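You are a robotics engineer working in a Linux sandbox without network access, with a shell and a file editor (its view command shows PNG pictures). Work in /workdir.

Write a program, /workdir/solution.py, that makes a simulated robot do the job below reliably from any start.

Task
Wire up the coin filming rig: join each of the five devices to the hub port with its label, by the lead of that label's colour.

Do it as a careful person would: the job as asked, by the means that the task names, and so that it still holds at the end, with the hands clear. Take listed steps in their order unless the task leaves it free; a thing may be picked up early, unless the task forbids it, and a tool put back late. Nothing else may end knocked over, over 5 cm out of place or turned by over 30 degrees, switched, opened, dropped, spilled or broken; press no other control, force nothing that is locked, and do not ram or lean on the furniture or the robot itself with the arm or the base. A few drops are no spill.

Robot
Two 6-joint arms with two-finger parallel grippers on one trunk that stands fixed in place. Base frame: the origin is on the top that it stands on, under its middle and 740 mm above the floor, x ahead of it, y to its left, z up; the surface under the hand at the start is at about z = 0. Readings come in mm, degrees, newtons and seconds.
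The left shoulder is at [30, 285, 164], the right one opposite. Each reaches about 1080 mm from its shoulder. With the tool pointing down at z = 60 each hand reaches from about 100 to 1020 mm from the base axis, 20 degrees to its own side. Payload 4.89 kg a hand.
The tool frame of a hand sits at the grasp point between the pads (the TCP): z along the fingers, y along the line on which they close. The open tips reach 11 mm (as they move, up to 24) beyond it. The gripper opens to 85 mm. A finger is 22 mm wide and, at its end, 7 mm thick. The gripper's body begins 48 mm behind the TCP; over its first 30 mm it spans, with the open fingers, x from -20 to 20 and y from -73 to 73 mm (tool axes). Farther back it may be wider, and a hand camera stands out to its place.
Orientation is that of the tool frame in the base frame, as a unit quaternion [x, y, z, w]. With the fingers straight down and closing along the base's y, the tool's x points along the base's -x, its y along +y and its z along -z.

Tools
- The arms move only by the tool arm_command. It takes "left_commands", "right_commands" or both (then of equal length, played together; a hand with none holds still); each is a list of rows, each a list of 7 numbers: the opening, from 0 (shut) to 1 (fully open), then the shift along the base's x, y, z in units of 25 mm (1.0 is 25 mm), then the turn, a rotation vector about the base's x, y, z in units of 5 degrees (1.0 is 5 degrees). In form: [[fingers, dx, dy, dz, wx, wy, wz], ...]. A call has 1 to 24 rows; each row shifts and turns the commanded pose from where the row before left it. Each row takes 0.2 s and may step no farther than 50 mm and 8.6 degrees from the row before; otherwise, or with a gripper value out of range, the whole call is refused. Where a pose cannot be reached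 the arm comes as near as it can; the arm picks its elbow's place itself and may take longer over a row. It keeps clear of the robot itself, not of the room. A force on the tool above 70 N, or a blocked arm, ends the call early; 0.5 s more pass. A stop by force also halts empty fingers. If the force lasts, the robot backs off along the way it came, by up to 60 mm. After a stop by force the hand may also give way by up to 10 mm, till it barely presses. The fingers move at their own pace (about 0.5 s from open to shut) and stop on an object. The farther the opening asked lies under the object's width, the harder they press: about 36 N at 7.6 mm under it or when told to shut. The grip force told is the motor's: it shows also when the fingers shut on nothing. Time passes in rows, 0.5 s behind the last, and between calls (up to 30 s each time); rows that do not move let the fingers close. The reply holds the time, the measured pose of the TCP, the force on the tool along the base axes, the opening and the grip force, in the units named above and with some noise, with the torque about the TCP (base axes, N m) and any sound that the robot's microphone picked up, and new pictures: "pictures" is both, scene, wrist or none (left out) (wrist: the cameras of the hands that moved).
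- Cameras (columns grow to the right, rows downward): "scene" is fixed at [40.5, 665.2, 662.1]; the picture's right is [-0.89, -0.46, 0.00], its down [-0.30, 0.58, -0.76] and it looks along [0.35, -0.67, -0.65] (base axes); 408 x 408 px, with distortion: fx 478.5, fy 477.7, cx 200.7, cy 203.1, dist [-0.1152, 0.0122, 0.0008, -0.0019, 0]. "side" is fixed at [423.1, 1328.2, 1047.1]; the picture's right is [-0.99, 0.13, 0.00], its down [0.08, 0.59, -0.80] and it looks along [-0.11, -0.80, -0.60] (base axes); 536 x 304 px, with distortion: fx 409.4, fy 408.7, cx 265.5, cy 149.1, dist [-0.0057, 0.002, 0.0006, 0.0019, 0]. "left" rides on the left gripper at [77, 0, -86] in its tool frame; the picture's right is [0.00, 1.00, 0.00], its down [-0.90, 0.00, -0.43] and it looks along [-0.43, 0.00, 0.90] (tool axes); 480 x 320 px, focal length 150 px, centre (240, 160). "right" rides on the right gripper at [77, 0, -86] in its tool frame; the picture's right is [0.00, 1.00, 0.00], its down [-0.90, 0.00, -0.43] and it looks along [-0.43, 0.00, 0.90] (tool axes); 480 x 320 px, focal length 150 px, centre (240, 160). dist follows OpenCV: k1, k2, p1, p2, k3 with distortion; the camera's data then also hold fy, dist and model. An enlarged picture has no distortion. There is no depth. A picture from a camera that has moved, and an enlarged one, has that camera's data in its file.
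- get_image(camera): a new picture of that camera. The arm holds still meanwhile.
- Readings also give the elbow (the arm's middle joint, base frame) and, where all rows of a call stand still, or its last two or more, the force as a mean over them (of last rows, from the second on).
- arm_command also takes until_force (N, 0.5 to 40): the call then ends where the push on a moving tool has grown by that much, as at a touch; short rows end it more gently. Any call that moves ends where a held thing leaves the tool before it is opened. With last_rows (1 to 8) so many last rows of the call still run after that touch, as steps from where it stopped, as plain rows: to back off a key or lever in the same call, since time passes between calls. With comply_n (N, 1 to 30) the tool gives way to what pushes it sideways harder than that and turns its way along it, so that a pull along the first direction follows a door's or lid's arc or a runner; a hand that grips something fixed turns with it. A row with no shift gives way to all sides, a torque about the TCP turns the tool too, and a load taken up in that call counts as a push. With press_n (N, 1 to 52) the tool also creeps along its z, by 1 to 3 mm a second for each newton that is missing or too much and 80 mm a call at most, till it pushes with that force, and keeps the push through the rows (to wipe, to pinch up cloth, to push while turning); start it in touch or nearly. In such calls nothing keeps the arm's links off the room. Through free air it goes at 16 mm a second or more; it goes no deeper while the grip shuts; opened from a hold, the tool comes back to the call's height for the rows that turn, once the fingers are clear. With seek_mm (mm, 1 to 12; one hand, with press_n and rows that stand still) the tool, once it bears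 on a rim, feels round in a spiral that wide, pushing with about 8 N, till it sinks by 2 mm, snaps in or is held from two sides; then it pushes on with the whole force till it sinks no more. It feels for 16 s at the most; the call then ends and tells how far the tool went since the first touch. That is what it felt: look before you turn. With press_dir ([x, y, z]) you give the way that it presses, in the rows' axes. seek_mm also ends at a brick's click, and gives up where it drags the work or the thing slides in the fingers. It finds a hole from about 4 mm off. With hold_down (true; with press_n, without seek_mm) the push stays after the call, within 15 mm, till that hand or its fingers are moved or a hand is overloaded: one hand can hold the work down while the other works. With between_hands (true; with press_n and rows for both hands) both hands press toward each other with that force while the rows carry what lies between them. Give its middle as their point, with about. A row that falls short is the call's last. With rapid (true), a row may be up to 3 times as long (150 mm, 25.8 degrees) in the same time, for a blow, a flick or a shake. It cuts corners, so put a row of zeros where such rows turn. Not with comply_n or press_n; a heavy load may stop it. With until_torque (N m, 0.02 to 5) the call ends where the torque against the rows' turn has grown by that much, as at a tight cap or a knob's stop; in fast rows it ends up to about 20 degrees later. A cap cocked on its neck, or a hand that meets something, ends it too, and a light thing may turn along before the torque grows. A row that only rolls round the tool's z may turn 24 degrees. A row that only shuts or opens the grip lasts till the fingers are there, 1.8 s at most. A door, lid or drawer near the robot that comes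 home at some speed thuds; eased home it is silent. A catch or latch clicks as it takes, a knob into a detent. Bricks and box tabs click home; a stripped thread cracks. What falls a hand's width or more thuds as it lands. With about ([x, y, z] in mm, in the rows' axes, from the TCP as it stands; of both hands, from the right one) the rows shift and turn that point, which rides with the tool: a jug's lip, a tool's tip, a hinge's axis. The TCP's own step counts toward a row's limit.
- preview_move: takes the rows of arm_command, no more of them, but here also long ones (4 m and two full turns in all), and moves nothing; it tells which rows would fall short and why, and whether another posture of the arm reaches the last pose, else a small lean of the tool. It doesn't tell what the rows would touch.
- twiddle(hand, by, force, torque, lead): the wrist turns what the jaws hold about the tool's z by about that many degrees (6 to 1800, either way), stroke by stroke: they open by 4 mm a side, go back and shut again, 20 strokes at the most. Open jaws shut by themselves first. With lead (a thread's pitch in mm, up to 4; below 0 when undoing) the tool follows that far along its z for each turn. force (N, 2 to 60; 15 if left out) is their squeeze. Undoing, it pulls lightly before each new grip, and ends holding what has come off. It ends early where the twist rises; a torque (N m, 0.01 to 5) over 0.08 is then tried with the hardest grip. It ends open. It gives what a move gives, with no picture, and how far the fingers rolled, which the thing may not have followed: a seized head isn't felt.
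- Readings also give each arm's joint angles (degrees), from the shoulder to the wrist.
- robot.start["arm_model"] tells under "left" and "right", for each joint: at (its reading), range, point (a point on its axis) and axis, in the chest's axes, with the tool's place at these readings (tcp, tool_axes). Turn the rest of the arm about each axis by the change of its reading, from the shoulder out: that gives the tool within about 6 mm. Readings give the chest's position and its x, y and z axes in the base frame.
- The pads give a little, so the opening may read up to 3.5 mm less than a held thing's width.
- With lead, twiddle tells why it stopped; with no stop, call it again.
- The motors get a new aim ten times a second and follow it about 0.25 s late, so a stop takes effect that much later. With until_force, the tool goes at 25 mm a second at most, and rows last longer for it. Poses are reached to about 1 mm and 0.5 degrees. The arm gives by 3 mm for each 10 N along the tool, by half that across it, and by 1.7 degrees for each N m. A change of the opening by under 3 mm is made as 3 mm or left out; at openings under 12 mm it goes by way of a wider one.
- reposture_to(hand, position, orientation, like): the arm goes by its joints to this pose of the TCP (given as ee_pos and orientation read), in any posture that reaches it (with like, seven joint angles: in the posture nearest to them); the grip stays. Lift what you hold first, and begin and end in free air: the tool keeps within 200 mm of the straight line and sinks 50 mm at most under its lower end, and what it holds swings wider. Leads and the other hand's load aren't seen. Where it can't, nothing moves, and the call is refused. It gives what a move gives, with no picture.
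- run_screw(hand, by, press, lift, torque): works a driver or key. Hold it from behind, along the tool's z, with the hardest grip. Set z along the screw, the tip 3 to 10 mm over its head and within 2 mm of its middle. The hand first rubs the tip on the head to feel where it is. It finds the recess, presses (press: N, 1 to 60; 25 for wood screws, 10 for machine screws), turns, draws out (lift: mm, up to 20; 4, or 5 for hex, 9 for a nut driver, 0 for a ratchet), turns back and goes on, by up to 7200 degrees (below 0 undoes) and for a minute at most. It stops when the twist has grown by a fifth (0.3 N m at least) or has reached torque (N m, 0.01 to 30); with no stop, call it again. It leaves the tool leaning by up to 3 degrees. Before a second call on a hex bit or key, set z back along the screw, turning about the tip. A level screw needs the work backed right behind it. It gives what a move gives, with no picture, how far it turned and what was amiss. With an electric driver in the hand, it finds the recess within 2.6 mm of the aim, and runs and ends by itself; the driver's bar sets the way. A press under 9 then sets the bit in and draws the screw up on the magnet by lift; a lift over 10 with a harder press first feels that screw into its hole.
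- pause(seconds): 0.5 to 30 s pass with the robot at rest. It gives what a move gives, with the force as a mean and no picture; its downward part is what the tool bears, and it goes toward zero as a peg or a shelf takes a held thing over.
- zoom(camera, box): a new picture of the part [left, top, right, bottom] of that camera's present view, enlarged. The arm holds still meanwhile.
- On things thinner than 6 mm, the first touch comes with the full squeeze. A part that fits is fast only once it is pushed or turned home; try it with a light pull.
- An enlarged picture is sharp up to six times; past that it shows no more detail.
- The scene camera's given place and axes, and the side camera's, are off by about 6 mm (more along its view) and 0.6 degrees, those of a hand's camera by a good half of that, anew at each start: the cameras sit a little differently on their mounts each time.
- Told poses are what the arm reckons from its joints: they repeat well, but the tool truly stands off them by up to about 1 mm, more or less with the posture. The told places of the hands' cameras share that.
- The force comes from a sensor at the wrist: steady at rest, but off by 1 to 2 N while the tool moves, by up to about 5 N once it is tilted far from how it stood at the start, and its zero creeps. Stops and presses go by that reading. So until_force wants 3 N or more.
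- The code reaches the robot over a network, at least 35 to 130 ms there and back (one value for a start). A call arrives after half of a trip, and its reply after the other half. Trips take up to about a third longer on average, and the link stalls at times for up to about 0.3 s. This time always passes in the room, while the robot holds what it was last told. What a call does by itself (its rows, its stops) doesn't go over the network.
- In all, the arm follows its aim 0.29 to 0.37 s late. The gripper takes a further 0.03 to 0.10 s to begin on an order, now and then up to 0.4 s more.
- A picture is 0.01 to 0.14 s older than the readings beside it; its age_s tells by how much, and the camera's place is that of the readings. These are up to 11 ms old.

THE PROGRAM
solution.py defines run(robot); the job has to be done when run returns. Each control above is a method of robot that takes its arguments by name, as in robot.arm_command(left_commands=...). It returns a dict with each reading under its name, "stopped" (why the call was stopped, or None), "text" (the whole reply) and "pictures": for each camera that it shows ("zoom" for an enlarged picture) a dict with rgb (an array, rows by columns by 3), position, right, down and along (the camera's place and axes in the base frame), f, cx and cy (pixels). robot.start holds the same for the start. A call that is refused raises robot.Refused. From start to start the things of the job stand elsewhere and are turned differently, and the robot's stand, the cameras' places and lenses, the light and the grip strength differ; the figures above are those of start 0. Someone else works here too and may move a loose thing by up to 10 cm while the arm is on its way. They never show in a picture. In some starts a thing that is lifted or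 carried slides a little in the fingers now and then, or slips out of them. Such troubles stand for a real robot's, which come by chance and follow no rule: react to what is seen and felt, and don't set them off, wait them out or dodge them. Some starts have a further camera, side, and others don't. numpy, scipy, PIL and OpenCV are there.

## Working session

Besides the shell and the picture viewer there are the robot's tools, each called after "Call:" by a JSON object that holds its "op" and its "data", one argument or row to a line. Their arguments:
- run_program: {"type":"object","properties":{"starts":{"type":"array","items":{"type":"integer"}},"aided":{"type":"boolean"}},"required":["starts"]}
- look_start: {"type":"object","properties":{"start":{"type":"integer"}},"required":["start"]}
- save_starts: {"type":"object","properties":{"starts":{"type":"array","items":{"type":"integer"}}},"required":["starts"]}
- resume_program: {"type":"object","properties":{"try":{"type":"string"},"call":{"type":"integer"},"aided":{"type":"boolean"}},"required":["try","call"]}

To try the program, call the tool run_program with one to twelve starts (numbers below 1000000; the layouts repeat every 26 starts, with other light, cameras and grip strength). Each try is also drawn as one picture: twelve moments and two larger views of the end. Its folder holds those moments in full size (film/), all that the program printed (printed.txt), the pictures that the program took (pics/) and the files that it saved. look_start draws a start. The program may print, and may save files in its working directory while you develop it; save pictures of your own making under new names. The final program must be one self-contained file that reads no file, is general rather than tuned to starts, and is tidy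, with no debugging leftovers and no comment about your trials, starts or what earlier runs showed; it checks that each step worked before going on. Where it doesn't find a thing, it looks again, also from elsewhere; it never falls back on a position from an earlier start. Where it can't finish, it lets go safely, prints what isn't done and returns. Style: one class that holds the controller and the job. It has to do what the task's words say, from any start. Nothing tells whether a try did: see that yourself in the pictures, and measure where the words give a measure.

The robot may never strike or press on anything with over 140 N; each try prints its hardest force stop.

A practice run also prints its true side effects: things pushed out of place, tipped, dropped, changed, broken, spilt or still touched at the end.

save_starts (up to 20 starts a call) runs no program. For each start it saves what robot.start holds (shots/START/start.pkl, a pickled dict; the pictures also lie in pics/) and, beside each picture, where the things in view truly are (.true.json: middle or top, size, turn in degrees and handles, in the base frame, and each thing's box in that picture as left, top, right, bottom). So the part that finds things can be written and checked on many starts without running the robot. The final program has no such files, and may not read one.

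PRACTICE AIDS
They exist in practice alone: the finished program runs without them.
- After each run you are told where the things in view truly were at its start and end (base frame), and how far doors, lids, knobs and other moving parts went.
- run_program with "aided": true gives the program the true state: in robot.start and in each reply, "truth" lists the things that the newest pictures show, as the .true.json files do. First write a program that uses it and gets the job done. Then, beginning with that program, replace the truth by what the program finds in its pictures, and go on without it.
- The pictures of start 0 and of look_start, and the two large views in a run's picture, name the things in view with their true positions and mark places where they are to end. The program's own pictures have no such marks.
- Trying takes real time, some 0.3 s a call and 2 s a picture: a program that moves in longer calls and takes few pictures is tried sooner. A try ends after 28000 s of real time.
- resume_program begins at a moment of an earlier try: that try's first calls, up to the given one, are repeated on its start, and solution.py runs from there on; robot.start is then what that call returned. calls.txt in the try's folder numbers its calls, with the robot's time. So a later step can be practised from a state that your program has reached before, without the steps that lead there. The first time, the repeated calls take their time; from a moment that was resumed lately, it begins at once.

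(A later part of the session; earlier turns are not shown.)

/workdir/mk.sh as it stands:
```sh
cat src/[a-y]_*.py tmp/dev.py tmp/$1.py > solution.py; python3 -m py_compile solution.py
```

```bash
cd /workdir; cat src/b_move.py src/c_vision.py
```

```text
    def way(self, poses, step=25.0, turn=7.0):
        """Poses at even steps along the straight pieces between these."""
        way = [np.asarray(poses[0], float)]
        for a, b in zip(poses, poses[1:]):
            (tcp_a, tcp_b), (axes_a, axes_b) = self.tool([a, b])
            angle = max(np.degrees(Rotation.from_matrix(axes_b @ axes_a.T).magnitude()),
                        np.linalg.norm(np.subtract(b, a)[3:]))
            count = int(np.ceil(max(np.linalg.norm(tcp_b - tcp_a) / step, angle / turn, 1)))
            way += list(np.linspace(a, b, count + 1)[1:])
        return np.array(way)

    def route(self, hand, start, goal, other, ceiling=400):
        """Waypoints from start to goal that keep the arm clear, or None."""
        ends = self.clearance(hand, [start, goal], other)
        if ends[1] < 0:
            return None

        def is_clear(points):
            way = self.way([start, *points])
            wanted = np.minimum.reduce([
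                np.full(len(way), MARGIN),
                ends[0] - 2 + 0.1 * np.linalg.norm(way[:, :3] - start[:3], axis=1),
                ends[1] - 2 + 0.1 * np.linalg.norm(way[:, :3] - goal[:3], axis=1)])
            return (self.clearance(hand, way, other) >= wanted).all()

        def raised(pose, height):
            return np.r_[pose[:2], max(pose[2], height), pose[3:]]

        heights = [h for h in (70, 130, 200, 280, 360) if h <= ceiling]
        options = [[goal]] + [[raised(start, h), raised(goal, h), goal] for h in heights]
        random = np.random.default_rng(0)
        for spread in np.linspace(0.2, 1, 150):
            stops = []
            for share in np.sort(random.uniform(size=2)):
                stop = start + share * (goal - start) + spread * random.normal(0, [90, 90, 0, 25, 0, 0])
                stop[2] = random.uniform(70, ceiling)
                stop[4:] *= random.uniform()
                stops.append(stop)
            options.append([raised(start, stops[0][2]), *stops, raised(goal, stops[1][2]), goal])
        return next((points for points in options if is_clear(points)), None)

    # ------------------------------------------------------------------ moving

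    def play(self, ways, **options):
        """Send each hand along its poses, one to a row. Gives False if that ended early."""
        length = max(map(len, ways.values()))
        for first in range(0, length, 24):
            commands = {}
            for hand, way in ways.items():
                way = [self.pose[hand]] + [way[min(k, len(way) - 1)]
                                           for k in range(first, min(first + 24, length))]
                tcp, axes = self.tool(way)
                turns = Rotation.from_matrix(axes[1:] @ axes[:-1].transpose(0, 2, 1))
                commands[hand + "_commands"] = np.c_[
                    np.full(len(way) - 1, self.opening[hand] / 85), np.diff(tcp, axis=0) / 25,
                    turns.as_rotvec(degrees=True) / 5].tolist()
                self.pose[hand] = np.array(way[-1], float)
            self.state = self.robot.arm_command(**commands, pictures="none", **options)
            self.heard += str(self.state.get("heard", ""))
            short = any("out of reach" in key for key in self.state)
            if self.state["stopped"] or short or "press_n" in options:
                for hand in ways:
                    self.pose[hand] = self.measured(hand, self.pose[hand][3])
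                return False
        return True

    def eased(self, hand, points, step):
        """Rows through these waypoints that slow down at each."""
        rows, last = [], self.pose[hand]
        for point in points:
            if np.abs(point - last).max() > 0.01:
                way = self.way([last, point], step)
                rows += [*way[1:-1], 0.7 * point + 0.3 * way[-2], point]
            last = point
        return rows + [last]

    def move(self, hand, *points, step=40.0):
        """Move a hand through free air, straight from waypoint to waypoint."""
        if not self.play({hand: self.eased(hand, points, step)}):
            raise RuntimeError(f"the {hand} arm was stopped on its way ({self.state['stopped']})")

    def travel(self, hand, goal, ceiling=400, step=40.0):
        """Move a hand to a pose by a way that is clear."""
        points = self.route(hand, self.pose[hand], goal, self.pose[OTHER[hand]], ceiling)
        if points is None:
            raise RuntimeError(f"the {hand} arm has no clear way")
        self.move(hand, *points, step=step)

    def settle(self, hand, goal):
        """Move a hand to a pose nearby and take out what it then still stands off."""
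        self.move(hand, goal, step=15.0)
        error = goal - self.measured(hand, goal[3])
        if np.abs(error[:3]).max() > 0.25:
            self.move(hand, self.pose[hand] + np.clip(error, -2, 2))

    def grip(self, hand, opening):
        """Set the fingers and give the opening that they reach."""
        self.opening[hand] = opening
        self.play({hand: [self.pose[hand]] * 3})
        return self.state[hand + "_opening"]

    def move_both(self, goals):
        """Move both hands straight, each within its own half of the bench."""
        if not self.play({hand: self.eased(hand, goals[hand], 40.0) for hand in goals}):
            raise RuntimeError(f"an arm was stopped on its way ({self.state['stopped']})")

    @staticmethod
    def home(hand, pitch=0.0):
        """The pose from which a hand looks over its half of the bench."""
        return np.array([270 - 1.5 * pitch, 286 * SIDE[hand], 246, 0, 0, pitch])

    @staticmethod
    def parking(hand):
        """Poses in which a hand is out of the other one's way."""
        return [np.array([x, y * SIDE[hand], z, 0, 0, 0], float)
                for x, y, z in ((270, 286, 246), (380, 340, 340), (560, 300, 400), (330, 640, 330))]

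    # ------------------------------------------------------------------ pictures

    def zoom(self, hand, middle, width):
        """An enlarged picture of a hand camera; middle and width are in pixels of the whole view."""
        whole = self.robot.start["pictures"][hand]["rgb"].shape[1::-1]
        size = np.array([3, 2]) * int(np.clip(width, whole[0] / 6 + 1, whole[0]) / 3)
        corner = np.clip(np.asarray(middle) - size / 2, 0, whole - size).astype(int)
        reply = self.robot.zoom(camera=hand, box=[*corner.tolist(), *(corner + size).tolist()])
        return self.view(hand, reply["pictures"]["zoom"], self.state[hand + "_ee_pos"])

    def look(self, hand, point, span):
        """An enlarged picture that is about span mm wide at this point."""
        whole = dict(self.robot.start["pictures"][hand])
        tool = Rotation.from_quat(self.state[hand + "_orientation"]).as_matrix()
        whole["right"], whole["down"], whole["along"] = self.mount_axes[hand] @ tool.T
        view = self.view(hand, whole, self.state[hand + "_ee_pos"])
        point = np.asarray(point, float)[:3]
        return self.zoom(hand, self.project(view, point), span / self.pixel_size(view, point))

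    def view(self, hand, picture, tcp):
        """A picture of a hand camera together with where that camera truly was."""
        view = SimpleNamespace(
            hand=hand, tcp=np.array(tcp, float), rgb=picture["rgb"].astype(np.float32),
            told=np.array([picture["right"], picture["down"], picture["along"]], float),
            f=picture["f"], centre=np.array([picture["cx"], picture["cy"]], float))
        return self.mounted(view, self.mount_error[hand])

    def mounted(self, view, error):
        """Place a view's camera, given the shift and turn of the camera on its mount."""
        view.eye = view.tcp + (self.mount_place[view.hand] + error[:3]) @ view.told
        view.axes = Rotation.from_rotvec(error[3:], degrees=True).as_matrix() @ view.told
        return view

    @staticmethod
    def project(view, points):
        ahead = (points - view.eye) @ view.axes.T
        return view.centre + view.f * ahead[..., :2] / np.maximum(ahead[..., 2:], 1.0)

    @staticmethod
    def pixel_size(view, points):
        """Millimetres per pixel at these points."""
        return (points - view.eye) @ view.axes[2] / view.f

    @staticmethod
    def sample(image, pixels):
        """Interpolated values of a one-channel image; NaN outside it."""
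        return ndimage.map_coordinates(image, [pixels[..., 1] - 0.5, pixels[..., 0] - 0.5],
                                       order=1, cval=np.nan)

    def colour_at(self, view, points):
        pixels = self.project(view, points)
        return np.stack([self.sample(view.rgb[..., k], pixels) for k in range(3)], -1)

    def edges(self, image, pixels, normals, reach):
        """The steepest fall of the image along each normal: its pixel and how far it falls."""
        steps = np.arange(-reach - 1.5, reach + 1.6, 0.5)
        profile = self.sample(image, pixels[:, None] + steps[:, None] * normals[:, None])
        fall = ndimage.gaussian_filter1d(profile[:, :-2] - profile[:, 2:], 1.2, axis=1)
        fall = np.where(np.isnan(fall).any(1, keepdims=True), 0.0, fall)
        steps = steps[1:-1]
        peak = 1 + np.argmax((fall * np.exp(-0.5 * (steps / (reach + 1)) ** 2))[:, 1:-1], 1)
        before, top, after = (fall[np.arange(len(peak)), peak + k] for k in (-1, 0, 1))
        between = 0.5 * (before - after) / np.minimum(before - 2 * top + after, -1e-9)
        offset = steps[peak] + 0.5 * np.clip(between, -1, 1)
        return pixels + offset[:, None] * normals, top

    # ------------------------------------------------------------------ finding ports

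    @staticmethod
    def port_outline(offsets):
        """Points on the rims of the plates and labels of a box, and their outward normals."""
        points, normals = [], []
        for offset in offsets:
            for (width, height), rise in ((PLATE, 0), (LABEL, LABEL_RISE)):
                for sign in (-1, 1):
                    for t in np.linspace(3 - width / 2, width / 2 - 3, 10):
                        points.append([0, offset + t, rise + sign * height / 2])
                        normals.append([0, 0, sign])
                    for t in np.linspace(3 - height / 2, height / 2 - 3, 6):
                        points.append([0, offset + sign * width / 2, rise + t])
                        normals.append([0, sign, 0])
        return np.array(points, float), np.array(normals, float)

    def fit_ports(self, view, pose, offsets, height_doubt):
        """Fit a box's pose to the rims of its plates and labels.

        Gives the pose, the share of the rims that was seen, and the edges it rests on.
        """
        image = np.log(view.rgb.max(2) + 25)
        rim, outward = self.port_outline(offsets)
        pose = np.array(pose, float)
        for reach in (2.5, 1.5, 1.0, 0.7):
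            pixels = self.project(view, self.place(rim, pose))
            along = self.project(view, self.place(rim + np.cross(outward, [1, 0, 0]), pose))
            normals = (along - pixels)[:, ::-1] * [1, -1]
            out = self.project(view, self.place(rim + outward, pose)) - pixels
            normals *= (np.sign(np.sum(normals * out, 1)) /
                        np.maximum(np.linalg.norm(normals, axis=1), 1e-9))[:, None]
            scale = max(self.pixel_size(view, pose[:3]), 0.1)
            found, fall = self.edges(image, pixels, normals, max(reach / scale, 1.5))
            seen = fall > 0.05
            if seen.sum() < 20:
                return pose, 0.0, None
            edges = (rim[seen], found[seen], normals[seen])

            def misfit(free):
                return np.r_[self.rim_misfit(view, [*free, 0, 0], *edges),
                             (free[2] - PORT_HEIGHT) / height_doubt]

            fit = least_squares(misfit, pose[:4], loss="soft_l1", f_scale=0.4)
            pose[:4] = fit.x
        close = np.abs(fit.fun[:-1]) < max(0.9, 0.45 / scale)
        return pose, close.sum() / len(rim), tuple(part[close] for part in edges)

    def rim_misfit(self, view, pose, rim, found, normals):
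        return np.sum((self.project(view, self.place(rim, pose)) - found) * normals, 1)

    def label_colour(self, view, port):
        """The colour of a port's label, judged against the grey plate under it."""
        spots = np.array([[0, t, z] for t in np.linspace(-12, 12, 9) for z in (-5, -4, 4, 5)])
        label = self.colour_at(view, self.place(spots + [0, 0, LABEL_RISE], port))
        plate = self.colour_at(view, self.place(spots * [1, 1, 1.6], port))
        tint = np.median(np.nan_to_num(label), 0) / (np.median(np.nan_to_num(plate), 0) + 1)
        return self.colour_name(tint)

    @staticmethod
    def colour_name(rgb):
        hue, saturation, _ = cv2.cvtColor(np.float32(rgb)[None, None], cv2.COLOR_RGB2HSV)[0, 0]
        if saturation < 0.28:
            return "white"
        return min(HUES, key=lambda colour: abs((hue - HUES[colour] + 180) % 360 - 180))

    def spot_ports(self, view):
        """All ports in a view, as (quality, colour, pose): a light plate under a label, on black."""
        image = cv2.GaussianBlur(np.log(view.rgb.max(2) + 25), (0, 0), 0.8)
        spots = np.mgrid[220:520:1.5, -640:640:2.5, PORT_HEIGHT:PORT_HEIGHT + 1].reshape(3, -1).T
        spots = spots[np.isfinite(self.sample(image, self.project(view, spots)))]
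        level = [self.sample(image, self.project(view, spots + [0, 0, z]))
                 for z in (-7, 7, -15, 30.5)]
        spots = spots[np.minimum(level[0], level[1]) - np.maximum(level[2], level[3]) > 0.2]
        rim, outward = self.port_outline([0])
        probes = np.vstack([rim[::2] - 1.8 * outward[::2], rim[::2] + 1.8 * outward[::2]])
        yaws = np.arange(-48, 49, 8)
        scores = np.zeros((len(yaws), len(spots)))
        for score, yaw in zip(scores, yaws):
            values = self.sample(image, self.project(
                view, spots[:, None] + self.place(probes, [0, 0, 0, yaw, 0, 0])))
            step = np.nan_to_num(np.subtract(*np.split(values, 2, axis=1)))
            score[:] = np.clip(step, -0.3, 0.3).mean(1)
        ports = []
        while len(spots) and scores.max() > 0.13:
            turn, best = np.unravel_index(scores.argmax(), scores.shape)
            pose, quality, _ = self.fit_ports(view, [*spots[best], yaws[turn], 0, 0], [0], 8)
            if quality > 0.7:
                ports.append((quality, self.label_colour(view, pose), pose))
            scores[:, np.linalg.norm(spots - spots[best], axis=1) < 22] = 0
        return ports

    # ------------------------------------------------------------------ finding plugs

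    @staticmethod
    def likeness(rgb, colour):
        """An image that is high where a picture shows this colour."""
        red, green, blue = np.moveaxis(rgb, 2, 0)
        if colour == "white":
            return 0.7 * np.log(rgb.min(2) + 25)
        excess = {"red": red - green, "yellow": np.minimum(red, green) - blue,
                  "blue": blue - red, "green": green - np.maximum(red, blue)}[colour]
        return excess / (rgb.max(2) + 25)

    def outline(self, view, colour, pose):
        """Points along the outline of a plug's housing, in the plug's frame, and their normals.

        The points lie on the box that is left of the housing without its rounding.
        """
        width, rounding, _ = PLUGS[colour]
        half = np.array([HOUSING_LENGTH, width, HOUSING_HEIGHT]) / 2 - rounding
        corners = half * (np.indices((2, 2, 2)).reshape(3, -1).T * 2 - 1)
        pixels = self.project(view, self.place(corners, pose))
        hull = cv2.convexHull(pixels.astype(np.float32), returnPoints=False)[:, 0]
        points, normals = [], []
        for a, b in zip(hull, np.roll(hull, -1)):
            along = pixels[b] - pixels[a]
            length = np.linalg.norm(along) + 1e-9
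            count = int(length * self.pixel_size(view, pose[:3]) / 1.2) + 1
            for share in (np.arange(count) + 0.5) / count:
                points.append(corners[a] + share * (corners[b] - corners[a]))
                normals.append([along[1] / length, -along[0] / length])
        points, normals = np.array(points), np.array(normals)
        sleeve = self.place(np.linspace([-13, 0, 0], [-30, 0, 0], 12), pose)
        rims = self.rim_pixels(view, colour, pose, points, normals)
        apart = np.linalg.norm(rims[:, None] - self.project(view, sleeve), axis=2).min(1)
        free = apart * self.pixel_size(view, pose[:3]) > 4.2
        return points[free], normals[free]

    def rim_pixels(self, view, colour, pose, points, normals):
        points = self.place(points, pose)
        rounding = PLUGS[colour][1] / self.pixel_size(view, points)
        return self.project(view, points) + rounding[:, None] * normals

    def fit_plug(self, views, colour, pose, doubt, reaches=(3.0, 2.0, 1.2, 0.8)):
        """Fit a plug's pose to its outline. Gives the pose and the share of the outline seen.

        doubt tells how far the pose may be off: along, across and over the plug, then in yaw,
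        roll and pitch.
        """
        images = [self.likeness(view.rgb, colour) for view in views]
        guess, change = np.array(pose, float), np.zeros(6)

        def changed(change):
            return np.r_[self.place(change[:3] * doubt[:3], guess),
                         guess[3:] + change[3:] * doubt[3:]]

        for reach in reaches:
            pose, edges, total = changed(change), [], 0
            for view, image in zip(views, images):
                points, normals = self.outline(view, colour, pose)
                scale = max(self.pixel_size(view, pose[:3]), 0.1)
                found, fall = self.edges(image, self.rim_pixels(view, colour, pose, points, normals),
                                         normals, max(reach / scale, 1.5))
                seen = fall > 0.02
                edges.append((view, points[seen], normals[seen], found[seen], 0.12 + 0.4 * scale))
                total += len(points)

            def misfit(change):
                pose = changed(change)
                return np.concatenate([
                    np.sum((self.rim_pixels(view, colour, pose, points, normals) - found) * normals, 1)
                    * self.pixel_size(view, guess[:3]) / noise
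                    for view, points, normals, found, noise in edges])

            change = least_squares(lambda free: np.r_[np.arcsinh(misfit(free) / reach), free / reach * 2],
                                   change, xtol=1e-3).x
        return changed(change), np.sum(np.abs(misfit(change)) < 2.5) / max(total, 1)

    def chart(self, views):
        """Where views from one place show each lead on the bench: maps with a cell per mm."""
        cells = np.moveaxis(np.mgrid[0:BENCH[0], -BENCH[1]:BENCH[1], 6:7][..., 0], 0, -1)
        chart = SimpleNamespace(views=views, seen=np.zeros(cells.shape[:2], bool),
                                masks={colour: np.zeros(cells.shape[:2], bool) for colour in COLOURS})
        bare = cells[..., 0] < self.bench[0] + 15
        for name, box in self.boxes.items():
            local = (cells - box[:3]) @ self.axes(box)
            bare &= (local[..., 0] < -1) | (np.abs(local[..., 1]) > BOXES[name][1] + 12)
        for view in views:
            pixels = np.float32(self.project(view, cells) - 0.5)
            seen = (pixels > 0).all(2) & (pixels < 2 * self.middle(view) - 1).all(2)
            if not seen.any():
                continue
            part = ndimage.find_objects(seen.astype(int))[0]
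            seen = seen[part] & bare[part]
            chart.seen[part] |= seen
            flat = cv2.remap(view.rgb, pixels[part], None, cv2.INTER_LINEAR,
                             borderMode=cv2.BORDER_REFLECT)
            flat = cv2.GaussianBlur(flat, (0, 0), 0.7)
            hue, saturation, _ = cv2.split(cv2.cvtColor(flat, cv2.COLOR_RGB2HSV))
            for colour in COLOURS:
                level = self.likeness(flat, colour)
                level -= level.min()
                relief = level - cv2.medianBlur(np.uint8(np.minimum(level * 150, 255)), 71) / 150
                if colour == "white":
                    relief *= saturation < 0.33
                else:
                    relief *= np.abs((hue - HUES[colour] + 180) % 360 - 180) < HUE_SPREAD[colour]
                least = np.maximum(LEAST_RELIEF[colour], 0.45 * cv2.dilate(relief, np.ones((7, 7))))
                chart.masks[colour][part] |= seen & (relief > least)
        return chart

    @staticmethod
    def middle(view):
        return np.array(view.rgb.shape[1::-1]) / 2

    @staticmethod
    def lookup(mask, points):
        """The values of a chart's map under these points; 0 off the chart."""
        cells = np.moveaxis(points[..., :2] + [0, BENCH[1]], -1, 0)
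        return ndimage.map_coordinates(mask.astype(np.float32), cells, order=1)

    def spot_plugs(self, chart, colour):
        """All plugs of a colour that lie on a chart, as (quality, pose)."""
        width, mask = PLUGS[colour][0], chart.masks[colour]
        depth = ndimage.distance_transform_edt(ndimage.binary_closing(mask, iterations=2))
        cores = np.argwhere((depth > 4) & (depth > cv2.dilate(depth, np.ones((5, 5))) - 1))
        spots = np.c_[cores - [0, BENCH[1]], np.full(len(cores), 6.0)][::2]
        yaws = np.arange(-180, 180, 8)
        turns = self.axes([[0, 0, 0, yaw, 0, 0] for yaw in yaws])

        def share(image, alongs, acrosses):
            offsets = np.array([[s, t, 0] for s in alongs for t in acrosses], float)
            points = spots[:, None, None] + np.einsum("tij,nj->tni", turns, offsets)
            return self.lookup(image, points).mean(2)

        housing = share(mask, range(-11, 12, 2), np.linspace(1.5 - width / 2, width / 2 - 1.5, 4))
        flanks = share(mask, range(-12, 13, 4), (-width / 2 - 6, width / 2 + 6))
        neck = share(mask, (-21, -25), (-7, 7)) + share(mask, (21, 25), (-7, 7))
        tail, nose = share(mask, range(-28, -16, 2), (0,)), share(mask, range(20, 32, 2), (0,))
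        scores = (housing - flanks - 0.3 * neck + 0.4 * (tail - nose)) * (housing > 0.7) * (tail > 0.3)
        plugs = []
        while len(spots) and scores.max() > 0.75:
            best, turn = np.unravel_index(scores.argmax(), scores.shape)
            view = min(chart.views, key=lambda view: np.max(
                np.abs(self.project(view, spots[best]) / self.middle(view) - 1)))
            pose, quality = self.fit_plug([view], colour, [*spots[best], yaws[turn], 0, 0], LYING)
            if quality > 0.45:
                plugs.append((quality + scores.max(), pose))
            apart = np.abs((spots - spots[best]) @ turns[turn])
            scores[(apart[:, 0] < 26) & (apart[:, 1] < width)] = 0
        return plugs
```

```bash
cd /workdir; cat src/d_survey.py tmp/dev.py tmp/x1.py tmp/off.py tmp/sh.py
```

```text
    # ------------------------------------------------------------------ taking stock

    def name_ports(self, ports):
        """The poses of the boxes that these ports belong to."""
        def hub_from(colour, pose):
            return self.beside(pose, np.array([0, -self.slots[colour], 0, 0, 0, 0]))

        def neighbours(pose):
            return any(abs(np.linalg.norm(other[:2] - pose[:2]) - PORT_PITCH) < 4 for *_, other in ports)

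        on_hub = [(colour, pose) for _, colour, pose in ports if neighbours(pose)]
        if not self.slots and {colour for colour, _ in on_hub} == set(COLOURS):
            order = sorted(COLOURS, key=lambda c: np.median([p[1] for k, p in on_hub if k == c]))
            self.slots = {colour: PORT_PITCH * (k - 2) for k, colour in enumerate(order)}
        boxes = {}
        if self.slots and on_hub:
            boxes["hub"] = np.median([hub_from(*port) for port in on_hub], 0)
        hub = boxes.get("hub", self.boxes.get("hub"))
        for _, colour, pose in sorted(ports, key=lambda port: port[0]):
            if hub is not None and not neighbours(pose) and np.linalg.norm(pose[:2] - hub[:2]) > 110:
                boxes[colour] = pose
        return boxes

    def find_boxes(self):
        """Find the hub and the devices, from farther places where one is missing."""
        ports = []
        for shift, pitch in ((0, -15), (-50, -8), (50, -8), (-110, -20)):
            self.move_both({hand: [self.home(hand, pitch) + [0, shift * SIDE[hand], 0, 0, 0, 0]]
                            for hand in HANDS})
            for hand in HANDS:
                for y in (-170, 30, 230):
                    view = self.look(hand, [390, self.pose[hand][1] - y * SIDE[hand], 36], 330)
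                    ports += self.spot_ports(view)
            self.boxes.update(self.name_ports(ports))
            if len(self.boxes) == len(BOXES):
                break
        if "hub" not in self.boxes:
            raise RuntimeError("the hub is not to be seen")
        self.bench = np.array([
            max(self.place([[BOX_DEPTH, y * BOXES[name][1], 0] for y in (-1, 1)], box)[:, 0].max()
                for name, box in self.boxes.items()) - BOX_DEPTH,
            np.median([box[1] - BOXES[name][2] for name, box in self.boxes.items()])])

    def calibrate(self, hand):
        """Work out how a camera sits on its hand by looking at the hub from several sides."""
        offsets, sightings = list(self.slots.values()), []
        for stand in ([-90, 60, 100, -65, 0, -15], [-120, 0, 150, 0, 0, -15],
                      [-75, 0, 65, 0, 0, -35], [-90, -60, 100, 65, 0, -15])[::SIDE[hand]]:
            goal = self.beside(self.boxes["hub"], np.array(stand, float))
            if self.clearance(hand, goal, self.pose[OTHER[hand]])[0] < 5:
                continue
            self.travel(hand, goal)
            view = self.look(hand, self.boxes["hub"][:3] + [0, 0, 10], 215)
            hub = self.name_ports(self.spot_ports(view)).get("hub")
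            if hub is not None:
                hub, quality, edges = self.fit_ports(view, hub, offsets, 8)
                if quality > 0.45:
                    sightings.append((view, edges))
                    self.boxes["hub"] = hub
        if len(sightings) < 3:
            return False

        def misfit(free):
            hub = [*free[6:8], PORT_HEIGHT, free[8], 0, 0]
            return np.concatenate([self.rim_misfit(self.mounted(view, free[:6]), hub, *edges)
                                   for view, edges in sightings] + [free[:6] / [4, 4, 6, .1, .1, .1]])

        fit = least_squares(misfit, np.r_[np.zeros(6), self.boxes["hub"][[0, 1, 3]]], loss="soft_l1")
        self.note("calibrate", hand, fit.x, np.std(fit.fun), len(sightings))
        if np.std(fit.fun) > 0.8:
            return False
        self.mount_error[hand] = fit.x[:6]
        self.boxes["hub"] = np.array([*fit.x[6:8], PORT_HEIGHT, fit.x[8], 0, 0])
        return True

    def look_round(self, hand):
        """A chart of the bench as a hand sees it from where it is."""
        return self.chart([self.zoom(hand, (column, row), 180)
                           for column in (160, 320) for row in (60, 140)])



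import pickle, time
np.set_printoptions(suppress=True, precision=2, linewidth=200)
class Dev(Wiring):
    def __init__(s, robot):
        s.log = []; s.t0 = time.time()
        super().__init__(robot)
    def note(s, *a):
        print(f"[{s.state['clock']:.0f}]", *[round(float(x), 2) if isinstance(x, (float, np.floating)) else x for x in a])
    def zoom(s, hand, middle, width):
        v = super().zoom(hand, middle, width)
        import sys
        f = sys._getframe(1); tag = f.f_code.co_name
        while tag in ('look', '<listcomp>'): f = f.f_back; tag = f.f_code.co_name
        d = dict(vars(v)); d['rgb'] = d['rgb'].astype(np.uint8)
        d.update(tag=tag, clock=s.state['clock'], pose=s.measured(hand), opening=s.state[hand + '_opening'])
        s.log.append(d); v.n = len(s.log) - 1
        return v
    def save(s):
        st = {k: v for k, v in vars(s).items() if k not in ('robot', 'state')}
        pickle.dump(st, open('dev.pkl', 'wb'))
    def show(s, hand, tag=''):
        r = s.state
        extra = {k: r[k] for k in r if not k.startswith(('left_', 'right_', 'chest')) and k not in ('clock', 'stopped', 'text', 'pictures', 'truth') and 'allow' not in k}
        s.note(tag, s.measured(hand), 'F', r[hand + '_wrist_force'], r[hand + '_opening'], r['stopped'], extra)
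def run(robot):
    w = Dev(robot)
    try:
        w.move_both({h: [np.r_[w.pose[h][:2], max(w.pose[h][2], 320), 0, 0, 0], w.home(h) + [0, 0, 70, 0, 0, 0]] for h in HANDS})
        w.find_boxes()
        for h in HANDS:
            w.calibrate(h); w.travel(h, w.home(h))
        w.find_boxes(); w.note({k: v[:4] for k, v in w.boxes.items()}, w.bench); w.move_both({h: [w.home(h)] for h in HANDS})
        for colour, hand, name, off in (('white', 'right', 'white', (0, 0)), ('green', 'right', 'green', (0, 0)), ('blue', 'left', 'blue', (0, 0)), ('red', 'left', 'hub', (0, 0)), ('yellow', 'left', 'yellow', (0, 0))):
            charts = [w.look_round(h) for h in HANDS]
            plugs = [p for c in charts for p in w.spot_plugs(c, colour)]
            w.note(colour, len(plugs))
            plug = max(plugs, key=lambda p: p[1][0] + 100 * min(p[0], 2))[1]
            width, _, tip = PLUGS[colour]
            G = np.array([-3, 0, -0.7, 0, 0, -20.])
            def up(p, z): return p + [0, 0, z, 0, 0, 0]
            w.opening[hand] = width + 16
            w.travel(hand, max([w.beside(plug, G + [0, t, 60, 0, 0, 5]) for t in (-30, 30)], key=lambda p: w.clearance(hand, p, w.pose[OTHER[hand]])[0]))
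            v1 = w.look(hand, plug, 90)
            plug, q = w.fit_plug([v1], colour, plug, LYING); w.note('v1', plug, q)
            w.move(hand, up(w.beside(plug, G), 22))
            v2 = w.look(hand, plug, 70)
            w.note('v2', *w.fit_plug([v2], colour, plug, LYING))
            w.note('v12', *w.fit_plug([v1, v2], colour, plug, LOOSE))
            plug, q = w.fit_plug([v1, v2], colour, plug, LYING)
            w.settle(hand, w.beside(plug, G)); w.grip(hand, 0); w.show(hand, 'gripped')
            held = w.offset(w.measured(hand), plug); held[[1, 3, 4]] = 0; w.note('held', held)
            def inhand():
                g = w.beside(w.measured(hand), held)
                p, q = w.fit_plug([w.look(hand, g, 70)], colour, g, HELD); w.note('inhand', w.offset(g, p), q)
            inhand()
            w.move(hand, up(w.pose[hand], 50)); inhand()
            def port(): return w.beside(w.boxes[name], np.array([0, w.slots[colour] if name == 'hub' else 0, 0, 0, 0, 0.]))
            def at(s, t=0, z=0): return w.beside(w.beside(port(), np.array([s - 13 - tip, t, z, 0, 0, 0.])), w.offset(held, np.zeros(6)))
            w.travel(hand, at(-30, 42 * SIDE[hand], 35), ceiling=140, step=25); inhand()
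            v = w.look(hand, port()[:3] + [0, 0, 10], 110)
            ps = w.spot_ports(v)
            p = min([p for p in ps if p[1] == colour], key=lambda p: np.linalg.norm(p[2] - port()))[2]
            if name == 'hub': p = w.beside(p, np.array([0, -w.slots[colour], 0, 0, 0, 0.]))
            p, q, _ = w.fit_ports(v, p, list(w.slots.values()) if name == 'hub' else [0], 0.02); w.note('port', p, q)
            w.boxes[name] = p
            w.move(hand, at(-12, 0, 5), step=20); w.settle(hand, at(-3)); w.look(hand, port(), 70); w.show(hand, 'before')
            for k in range(25):
                w.play({hand: [w.beside(w.pose[hand], np.r_[w.axes(w.pose[hand]).T @ w.axes(port())[:, 0] * 2, 0, 0, 0])]})
                d = w.offset(port(), w.beside(w.measured(hand), held)); F = np.array(w.state[hand + '_wrist_force']) @ w.axes(port())
                print('%.1f:%.0f'%(d[0] + 13 + tip, F[0])+w.state.get('heard', ''), end=' ')
                if F[0] < -33: break
            print(d[1:], F); w.look(hand, port(), 70); inhand()
            for k in range(12):
                w.play({hand: [w.beside(w.pose[hand], np.r_[w.axes(w.pose[hand]).T @ w.axes(port())[:, 0] * -2.5, 0, 0, 0])]})
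                d = w.offset(port(), w.beside(w.measured(hand), held)); F = np.array(w.state[hand + '_wrist_force']) @ w.axes(port())
                print('%.1f:%.0f'%(d[0] + 13 + tip, F[0])+w.state.get('heard', ''), end=' ')
            print()
            w.move(hand, at(-8))
            w.play({hand: w.way([w.pose[hand], at(60)], 3)[1:]}, until_force=30); w.show(hand, 'pushed')
            w.grip(hand, width + 12); w.move(hand, w.pose[hand] + [-25, 0, 70, 0, 0, 0]); w.travel(hand, w.home(hand))
    finally:
        w.save()
import sys,pickle,json,glob,types,time; sys.path.insert(0,'tmp')
import numpy as np, cv2
from mont import mont
from tr import truth
np.set_printoptions(suppress=True,precision=2,linewidth=200)
S=types.ModuleType('S'); exec(''.join(open(f).read() for f in sorted(glob.glob('src/[a-y]_*.py'))),S.__dict__)
def rig(s):
    st=pickle.load(open(f'shots/{s}/start.pkl','rb'))
    return S.Wiring(types.SimpleNamespace(start=st))
def load(run):
    st=pickle.load(open(glob.glob(f'runs/{run}*/dev.pkl')[0] if '/' not in str(run) else run,'rb'))
    w=rig(0); vars(w).update(st); w.note=print
    V=[]
    for d in st['log']:
        v=types.SimpleNamespace(**d); v.rgb=v.rgb.astype(np.float32); V.append(w.mounted(v,w.mount_error[v.hand]))
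    return w,V
def bgr(v): return v.rgb[:,:,::-1].astype(np.uint8).copy()
def wire(w,v,im,lo,hi,pose,col=(0,255,255)):
    c=np.array([[x,y,z] for x in(lo[0],hi[0]) for y in(lo[1],hi[1]) for z in(lo[2],hi[2])],float)
    P=w.place(c,pose)
    if ((P-v.eye)@v.axes[2]).min()<20: return
    uv=w.project(v,P)
    for a in range(8):
        for b in(1,2,4):
            if not a&b: cv2.line(im,tuple(np.int32(uv[a])),tuple(np.int32(uv[a|b])),col,1)
import sys; sys.path.insert(0,'tmp')
from off import *
w,V=load(sys.argv[1]); idx=eval(sys.argv[2]); cols=int(sys.argv[3]) if len(sys.argv)>3 else 3; sc=float(sys.argv[4]) if len(sys.argv)>4 else 1
mont([bgr(V[i]) for i in idx],'tmp/m1.png',cols,sc,[f"{i%len(V)} {V[i].tag} {V[i].clock}" for i in idx])
```

```bash
cd /workdir; python3 tmp/sh.py 013 'range(28,34)' 3 1; cat tmp/truth.txt | head -40
```

```text
== start 0 [531.5, 178.6, 341.9] [504.6, -245.3, 351.2] [-0.2, 0.0, 164.1] [60.0, 420.0, 0.0] [60.0, -420.0, 0.0] ['scene', 'right', 'left', 'side']
    ('blue plug', [244.0, -59.0, 6.0], [17.0, 12.0, 45.0], -145.0, 90, [0.0, 12.0])
    ('blue plug', [258.0, -26.0, 6.0], [17.0, 12.0, 45.0], -140.0, 90, [0.0, 12.0])
    ('green plug', [222.0, -489.0, 6.0], [16.0, 12.0, 49.0], 168.0, 90, [0.0, 12.0])
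    ('green plug', [267.0, -499.0, 6.0], [16.0, 12.0, 49.0], 168.0, 90, [0.0, 12.0])
    {'name': 'preview monitor', 'centre': [465.0, -230.0, 91.0], 'size': [146.0, 100.0, 181.0], 'yaw': -90.0, 'tilt': 0, 'foot_top_z': [0.0, 181.0]}
    ('red plug', [311.0, 240.0, 6.0], [12.0, 12.0, 50.0], -19.0, 90, [0.0, 12.0])
    ('red plug', [350.0, 214.0, 6.0], [12.0, 12.0, 50.0], -16.0, 90, [0.0, 12.0])
    ('white plug', [336.0, -233.0, 6.0], [20.0, 12.0, 45.0], -144.0, 90, [0.0, 12.0])
    ('white plug', [373.0, -206.0, 6.0], [20.0, 12.0, 45.0], -144.0, 90, [0.0, 12.0])
    ('yellow plug', [140.0, 200.0, 6.0], [12.0, 12.0, 46.0], 26.0, 90, [0.0, 12.0])
    ('yellow plug', [167.0, 228.0, 6.0], [12.0, 12.0, 46.0], 22.0, 90, [0.0, 12.0])
== start 1 [349.8, 695.6, 354.7] [547.0, -124.0, 321.8] [0.1, 0.0, 163.9] [60.0, 420.0, 0.0] [60.0, -420.0, 0.0] ['scene', 'right', 'left', 'side']
    ('blue plug', [115.0, 79.0, 6.0], [17.0, 12.0, 45.0], 150.0, 90, [0.0, 12.0])
    ('blue plug', [154.0, 55.0, 6.0], [17.0, 12.0, 45.0], 151.0, 90, [0.0, 12.0])
    ('green plug', [138.0, -188.0, 6.0], [16.0, 12.0, 49.0], 151.0, 90, [0.0, 12.0])
    ('green plug', [178.0, -212.0, 6.0], [16.0, 12.0, 49.0], 150.0, 90, [0.0, 12.0])
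    {'name': 'preview monitor', 'centre': [398.0, -134.0, 91.0], 'size': [146.0, 100.0, 181.0], 'yaw': -90.0, 'tilt': 0, 'foot_top_z': [0.0, 181.0]}
    ('red plug', [175.0, 297.0, 6.0], [12.0, 12.0, 50.0], 2.0, 90, [0.0, 12.0])
    ('red plug', [223.0, 305.0, 6.0], [12.0, 12.0, 50.0], 7.0, 89, [0.0, 13.0])
    ('white plug', [242.0, -71.0, 7.0], [20.0, 12.0, 45.0], 177.0, 88, [0.0, 14.0])
    ('white plug', [282.0, -77.0, 6.0], [20.0, 12.0, 45.0], 176.0, 89, [0.0, 12.0])
    ('yellow plug', [246.0, 415.0, 6.0], [12.0, 12.0, 46.0], 28.0, 90, [0.0, 12.0])
    ('yellow plug', [287.0, 437.0, 6.0], [12.0, 12.0, 46.0], 28.0, 90, [0.0, 12.0])
== start 2 [667.1, 291.7, 292.6] [658.7, -248.8, 262.4] [-0.1, -0.0, 163.9] [60.0, 420.0, 0.0] [60.0, -420.0, 0.0] ['scene', 'right', 'left', 'side']
    ('blue plug', [140.0, -16.0, 6.0], [17.0, 12.0, 45.0], -154.0, 90, [0.0, 12.0])
    ('blue plug', [181.0, 4.0, 6.0], [17.0, 12.0, 45.0], -154.0, 90, [0.0, 12.0])
    ('green plug', [176.0, -393.0, 6.0], [16.0, 12.0, 49.0], 166.0, 90, [0.0, 12.0])
    ('green plug', [221.0, -405.0, 6.0], [16.0, 12.0, 49.0], 166.0, 90, [0.0, 12.0])
    ('red plug', [317.0, 211.0, 6.0], [12.0, 12.0, 50.0], 10.0, 90, [0.0, 12.0])
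    ('red plug', [370.0, 195.0, 6.0], [12.0, 12.0, 50.0], 24.0, 90, [0.0, 12.0])
    {'name': 'video camera', 'centre': [465.0, -320.0, 110.0], 'size': [90.0, 100.0, 220.0], 'yaw': -90.0, 'tilt': 0, 'foot_top_z': [0.0, 220.0]}
    ('white plug', [305.0, -163.0, 6.0], [20.0, 12.0, 45.0], 168.0, 90, [0.0, 12.0])
    ('white plug', [359.0, -168.0, 6.0], [20.0, 12.0, 45.0], 161.0, 90, [0.0, 12.0])
    ('yellow plug', [105.0, 312.0, 6.0], [12.0, 12.0, 46.0], 17.0, 90, [0.0, 12.0])
    ('yellow plug', [149.0, 326.0, 6.0], [12.0, 12.0, 46.0], 17.0, 90, [0.0, 12.0])
== start 3 [464.4, 98.9, 362.8] [504.8, -244.9, 365.5] [0.1, -0.2, 163.8] [60.0, 420.0, 0.0] [60.0, -420.0, 0.0] ['scene', 'right', 'left', 'side']
    ('blue plug', [176.0, -131.0, 6.0], [17.0, 12.0, 45.0], -155.0, 90, [0.0, 12.0])
    ('blue plug', [217.0, -112.0, 6.0], [17.0, 12.0, 45.0], -155.0, 90, [0.0, 12.0])
    ('green plug', [174.0, -441.0, 6.0], [16.0, 12.0, 49.0], 172.0, 90, [0.0, 12.0])
```

View /workdir/tmp/m1.png

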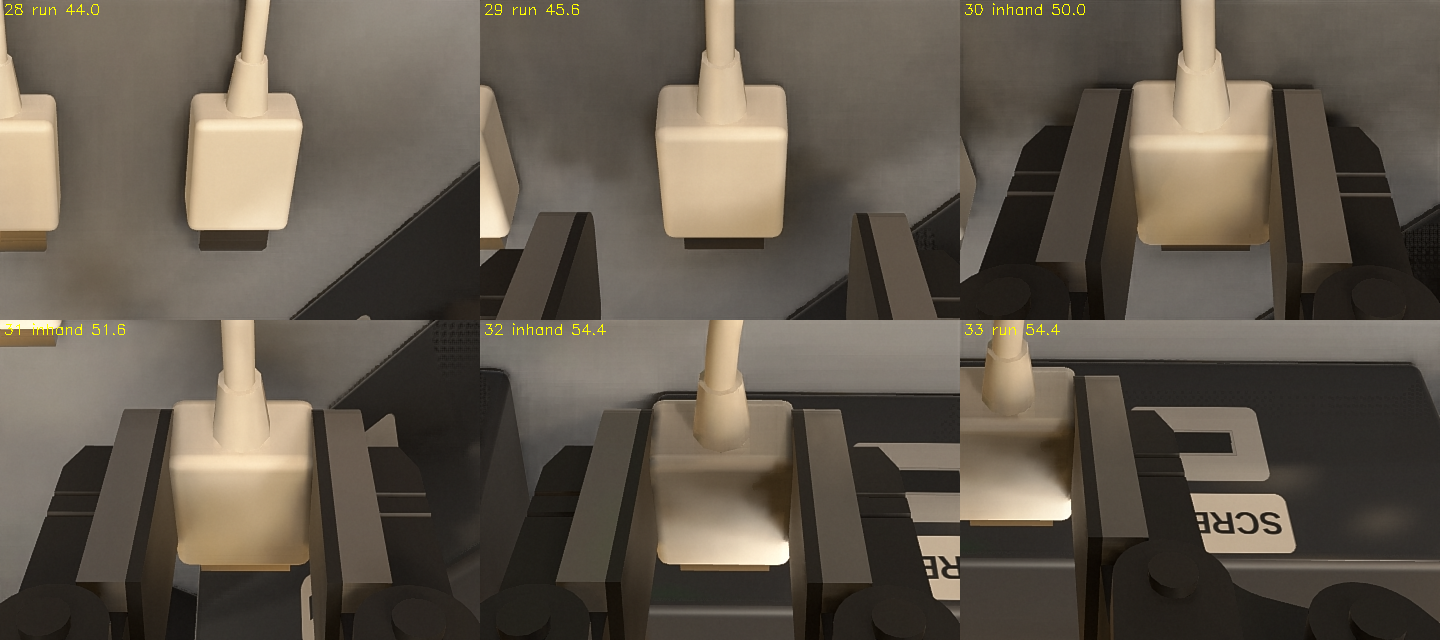

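```bash
cd /workdir; sed -i 's/at(-30, 42 \* SIDE\[hand\], 35)/at(-25, 68 * SIDE[hand], 38)/' tmp/x1.py; sh mk.sh x1
```

```text
(no output)
```

Call:
{"op": "run_program", "data": {
  "starts": [0]
}}

```text
start 0: the program crashed; ended at 98 s after 101 calls; force stops 0; side effects: none; picture: runs/014_start0/film.png
truly, at the start (base frame, mm): yellow lead middle [211.0, 103.0, 3.0]; yellow plug middle [140.0, 200.0, 6.0], turned 26.0 degrees; yellow plug middle [167.0, 228.0, 6.0], turned 22.0 degrees; red lead middle [286.0, 107.0, 4.0]; red plug middle [311.0, 240.0, 6.0], turned -19.0 degrees; red plug middle [350.0, 214.0, 6.0], turned -16.0 degrees; blue lead middle [169.0, 52.0, 3.0]; blue plug middle [244.0, -59.0, 6.0], turned -145.0 degrees; blue plug middle [258.0, -26.0, 6.0], turned -140.0 degrees; white lead middle [281.0, -117.0, 3.0]; white plug middle [336.0, -233.0, 6.0], turned -144.0 degrees; white plug middle [373.0, -206.0, 6.0], turned -144.0 degrees; green lead middle [272.0, -370.0, 3.0]; green plug middle [222.0, -489.0, 6.0], turned 168.0 degrees; green plug middle [267.0, -499.0, 6.0], turned 168.0 degrees; preview monitor middle [465.0, -230.0, 91.0], turned -90.0 degrees
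truly, at the end (base frame, mm): yellow lead middle [211.0, 103.0, 3.0]; yellow plug middle [140.0, 200.0, 6.0], turned 26.0 degrees; yellow plug middle [167.0, 228.0, 6.0], turned 22.0 degrees; red lead middle [286.0, 107.0, 4.0]; red plug middle [311.0, 240.0, 6.0], turned -19.0 degrees; red plug middle [350.0, 214.0, 6.0], turned -16.0 degrees; blue lead middle [159.0, -28.0, 3.0]; blue plug middle [236.0, -147.0, 6.0], turned -134.0 degrees; blue plug middle [291.0, -39.0, 6.0], turned -117.0 degrees; white lead middle [278.0, -196.0, 7.0]; white plug middle [360.0, -289.0, 6.0], turned -130.0 degrees; white plug middle [402.0, -230.0, 26.0], turned -90.0 degrees; green lead middle [272.0, -370.0, 3.0]; green plug middle [222.0, -489.0, 6.0], turned 168.0 degrees; green plug middle [267.0, -499.0, 6.0], turned 168.0 degrees; video camera middle [454.0, -371.0, 110.0], turned -94.0 degrees
407.3  -37.88  -2.06] 0.31 4
[33] calibrate right [  3.18   2.57   5.03   0.06   0.39   0.11 408.   -38.01  -2.32] 0.29 4
[38] {'hub': array([407.22, -39.38,  29.05,  -2.16]), 'yellow': array([390.22, 321.11,  30.78,  18.55]), 'red': array([410.5 , 220.92,  30.98,  -0.26]), 'blue': array([411.1 , 122.56,  30.22,  -0.17]), 'green': array([ 402.64, -366.94,   28.06,   -4.42]), 'white': array([ 414.73, -230.24,   27.03,    0.07])} [414.81 -38.98]
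[40] white 2
[44] v1 [ 373.68 -206.06    5.87  -54.33    0.14    0.55] 1.0
[46] v2 [ 373.83 -206.29    5.87  -54.47    0.13    1.15] 1.0
[46] v12 [ 373.67 -206.05    6.08  -54.39    0.2     1.9 ] 1.0
[50] gripped [ 372.47 -203.1     5.42  -54.07    0.26  -18.48] F [-0.4, -0.7, 0.3] 20.5 None {}
[50] held [ 3.2   0.   -0.51  0.    0.   19.72]
[50] inhand [ 1.03  0.34 -0.77 -0.01 -0.53 -1.14] 0.84
[52] inhand [ 0.91  0.34 -0.14 -0.1  -0.59 -5.38] 0.81
[55] inhand [ 1.07  0.38 -0.33 -0.   -0.32 -5.91] 0.7
[55] port [ 415.44 -229.68   26.      0.26    0.      0.  ] 1.0
[60] before [ 387.   -229.63   25.4     0.36    0.05  -19.81] F [-0.6, -0.8, -0.7] 20.1 None {}
-0.7:-0 0.1:-2 1.6:-5 2.7:-9 4.2:-12 5.6:-13 8.7:-9snap 9.9:-9 10.0:-15 10.1:-22 10.3:-29 10.3:-33 [-0.16  0.01  0.21  0.04  1.42] [-33.2   -0.95   7.  ]
[70] inhand [ 0.83  0.34 -0.71 -0.1  -0.12 -1.23] 0.8
10.3:-27 10.2:-20 10.2:-13 10.1:-5 10.1:3 9.2:8 3.9:1 1.1:-1pop -1.2:-0 -3.6:0 -6.1:-0 -8.6:-0 
[86] pushed [ 400.63 -229.55   25.3     0.13    0.09  -19.11] F [-1.8, -0.5, -0.8] 20.1 stopped in row 11 (right hand): the force on the tool changed by as much as was asked; the commanded pose now lies on the row's line, as far along as the tool got {'heard': 'snap', 'stopped in row 11 (right hand)': "the force on the tool changed by as much as was asked; the commanded pose now lies on the row's line, as far along as the tool got"}
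[91] green 2
[96] v1 [ 267.83 -497.36    5.88 -102.84    0.17    0.47] 1.0
Traceback (most recent call last):
  File "solution.py", line 752, in run
    w.move(hand, up(w.beside(plug, G), 22))
    ~~~~~~^^^^^^^^^^^^^^^^^^^^^^^^^^^^^^^^^
  File "solution.py", line 279, in move
    raise RuntimeError(f"the {hand} arm was stopped on its way ({self.state['stopped']})")
RuntimeError: the right arm was stopped on its way (None)
```

```bash
cd /workdir; tail -5 runs/014_start0/calls.txt | cut -c1-900; ls runs/014_start0
```

```text
97 91.7 s zoom
98 91.7 s zoom
99 96.4 s arm_command
100 96.4 s zoom
101 97.5 s arm_command
calls.txt
dev.pkl
film
film.png
pics
printed.txt
solution.py
```

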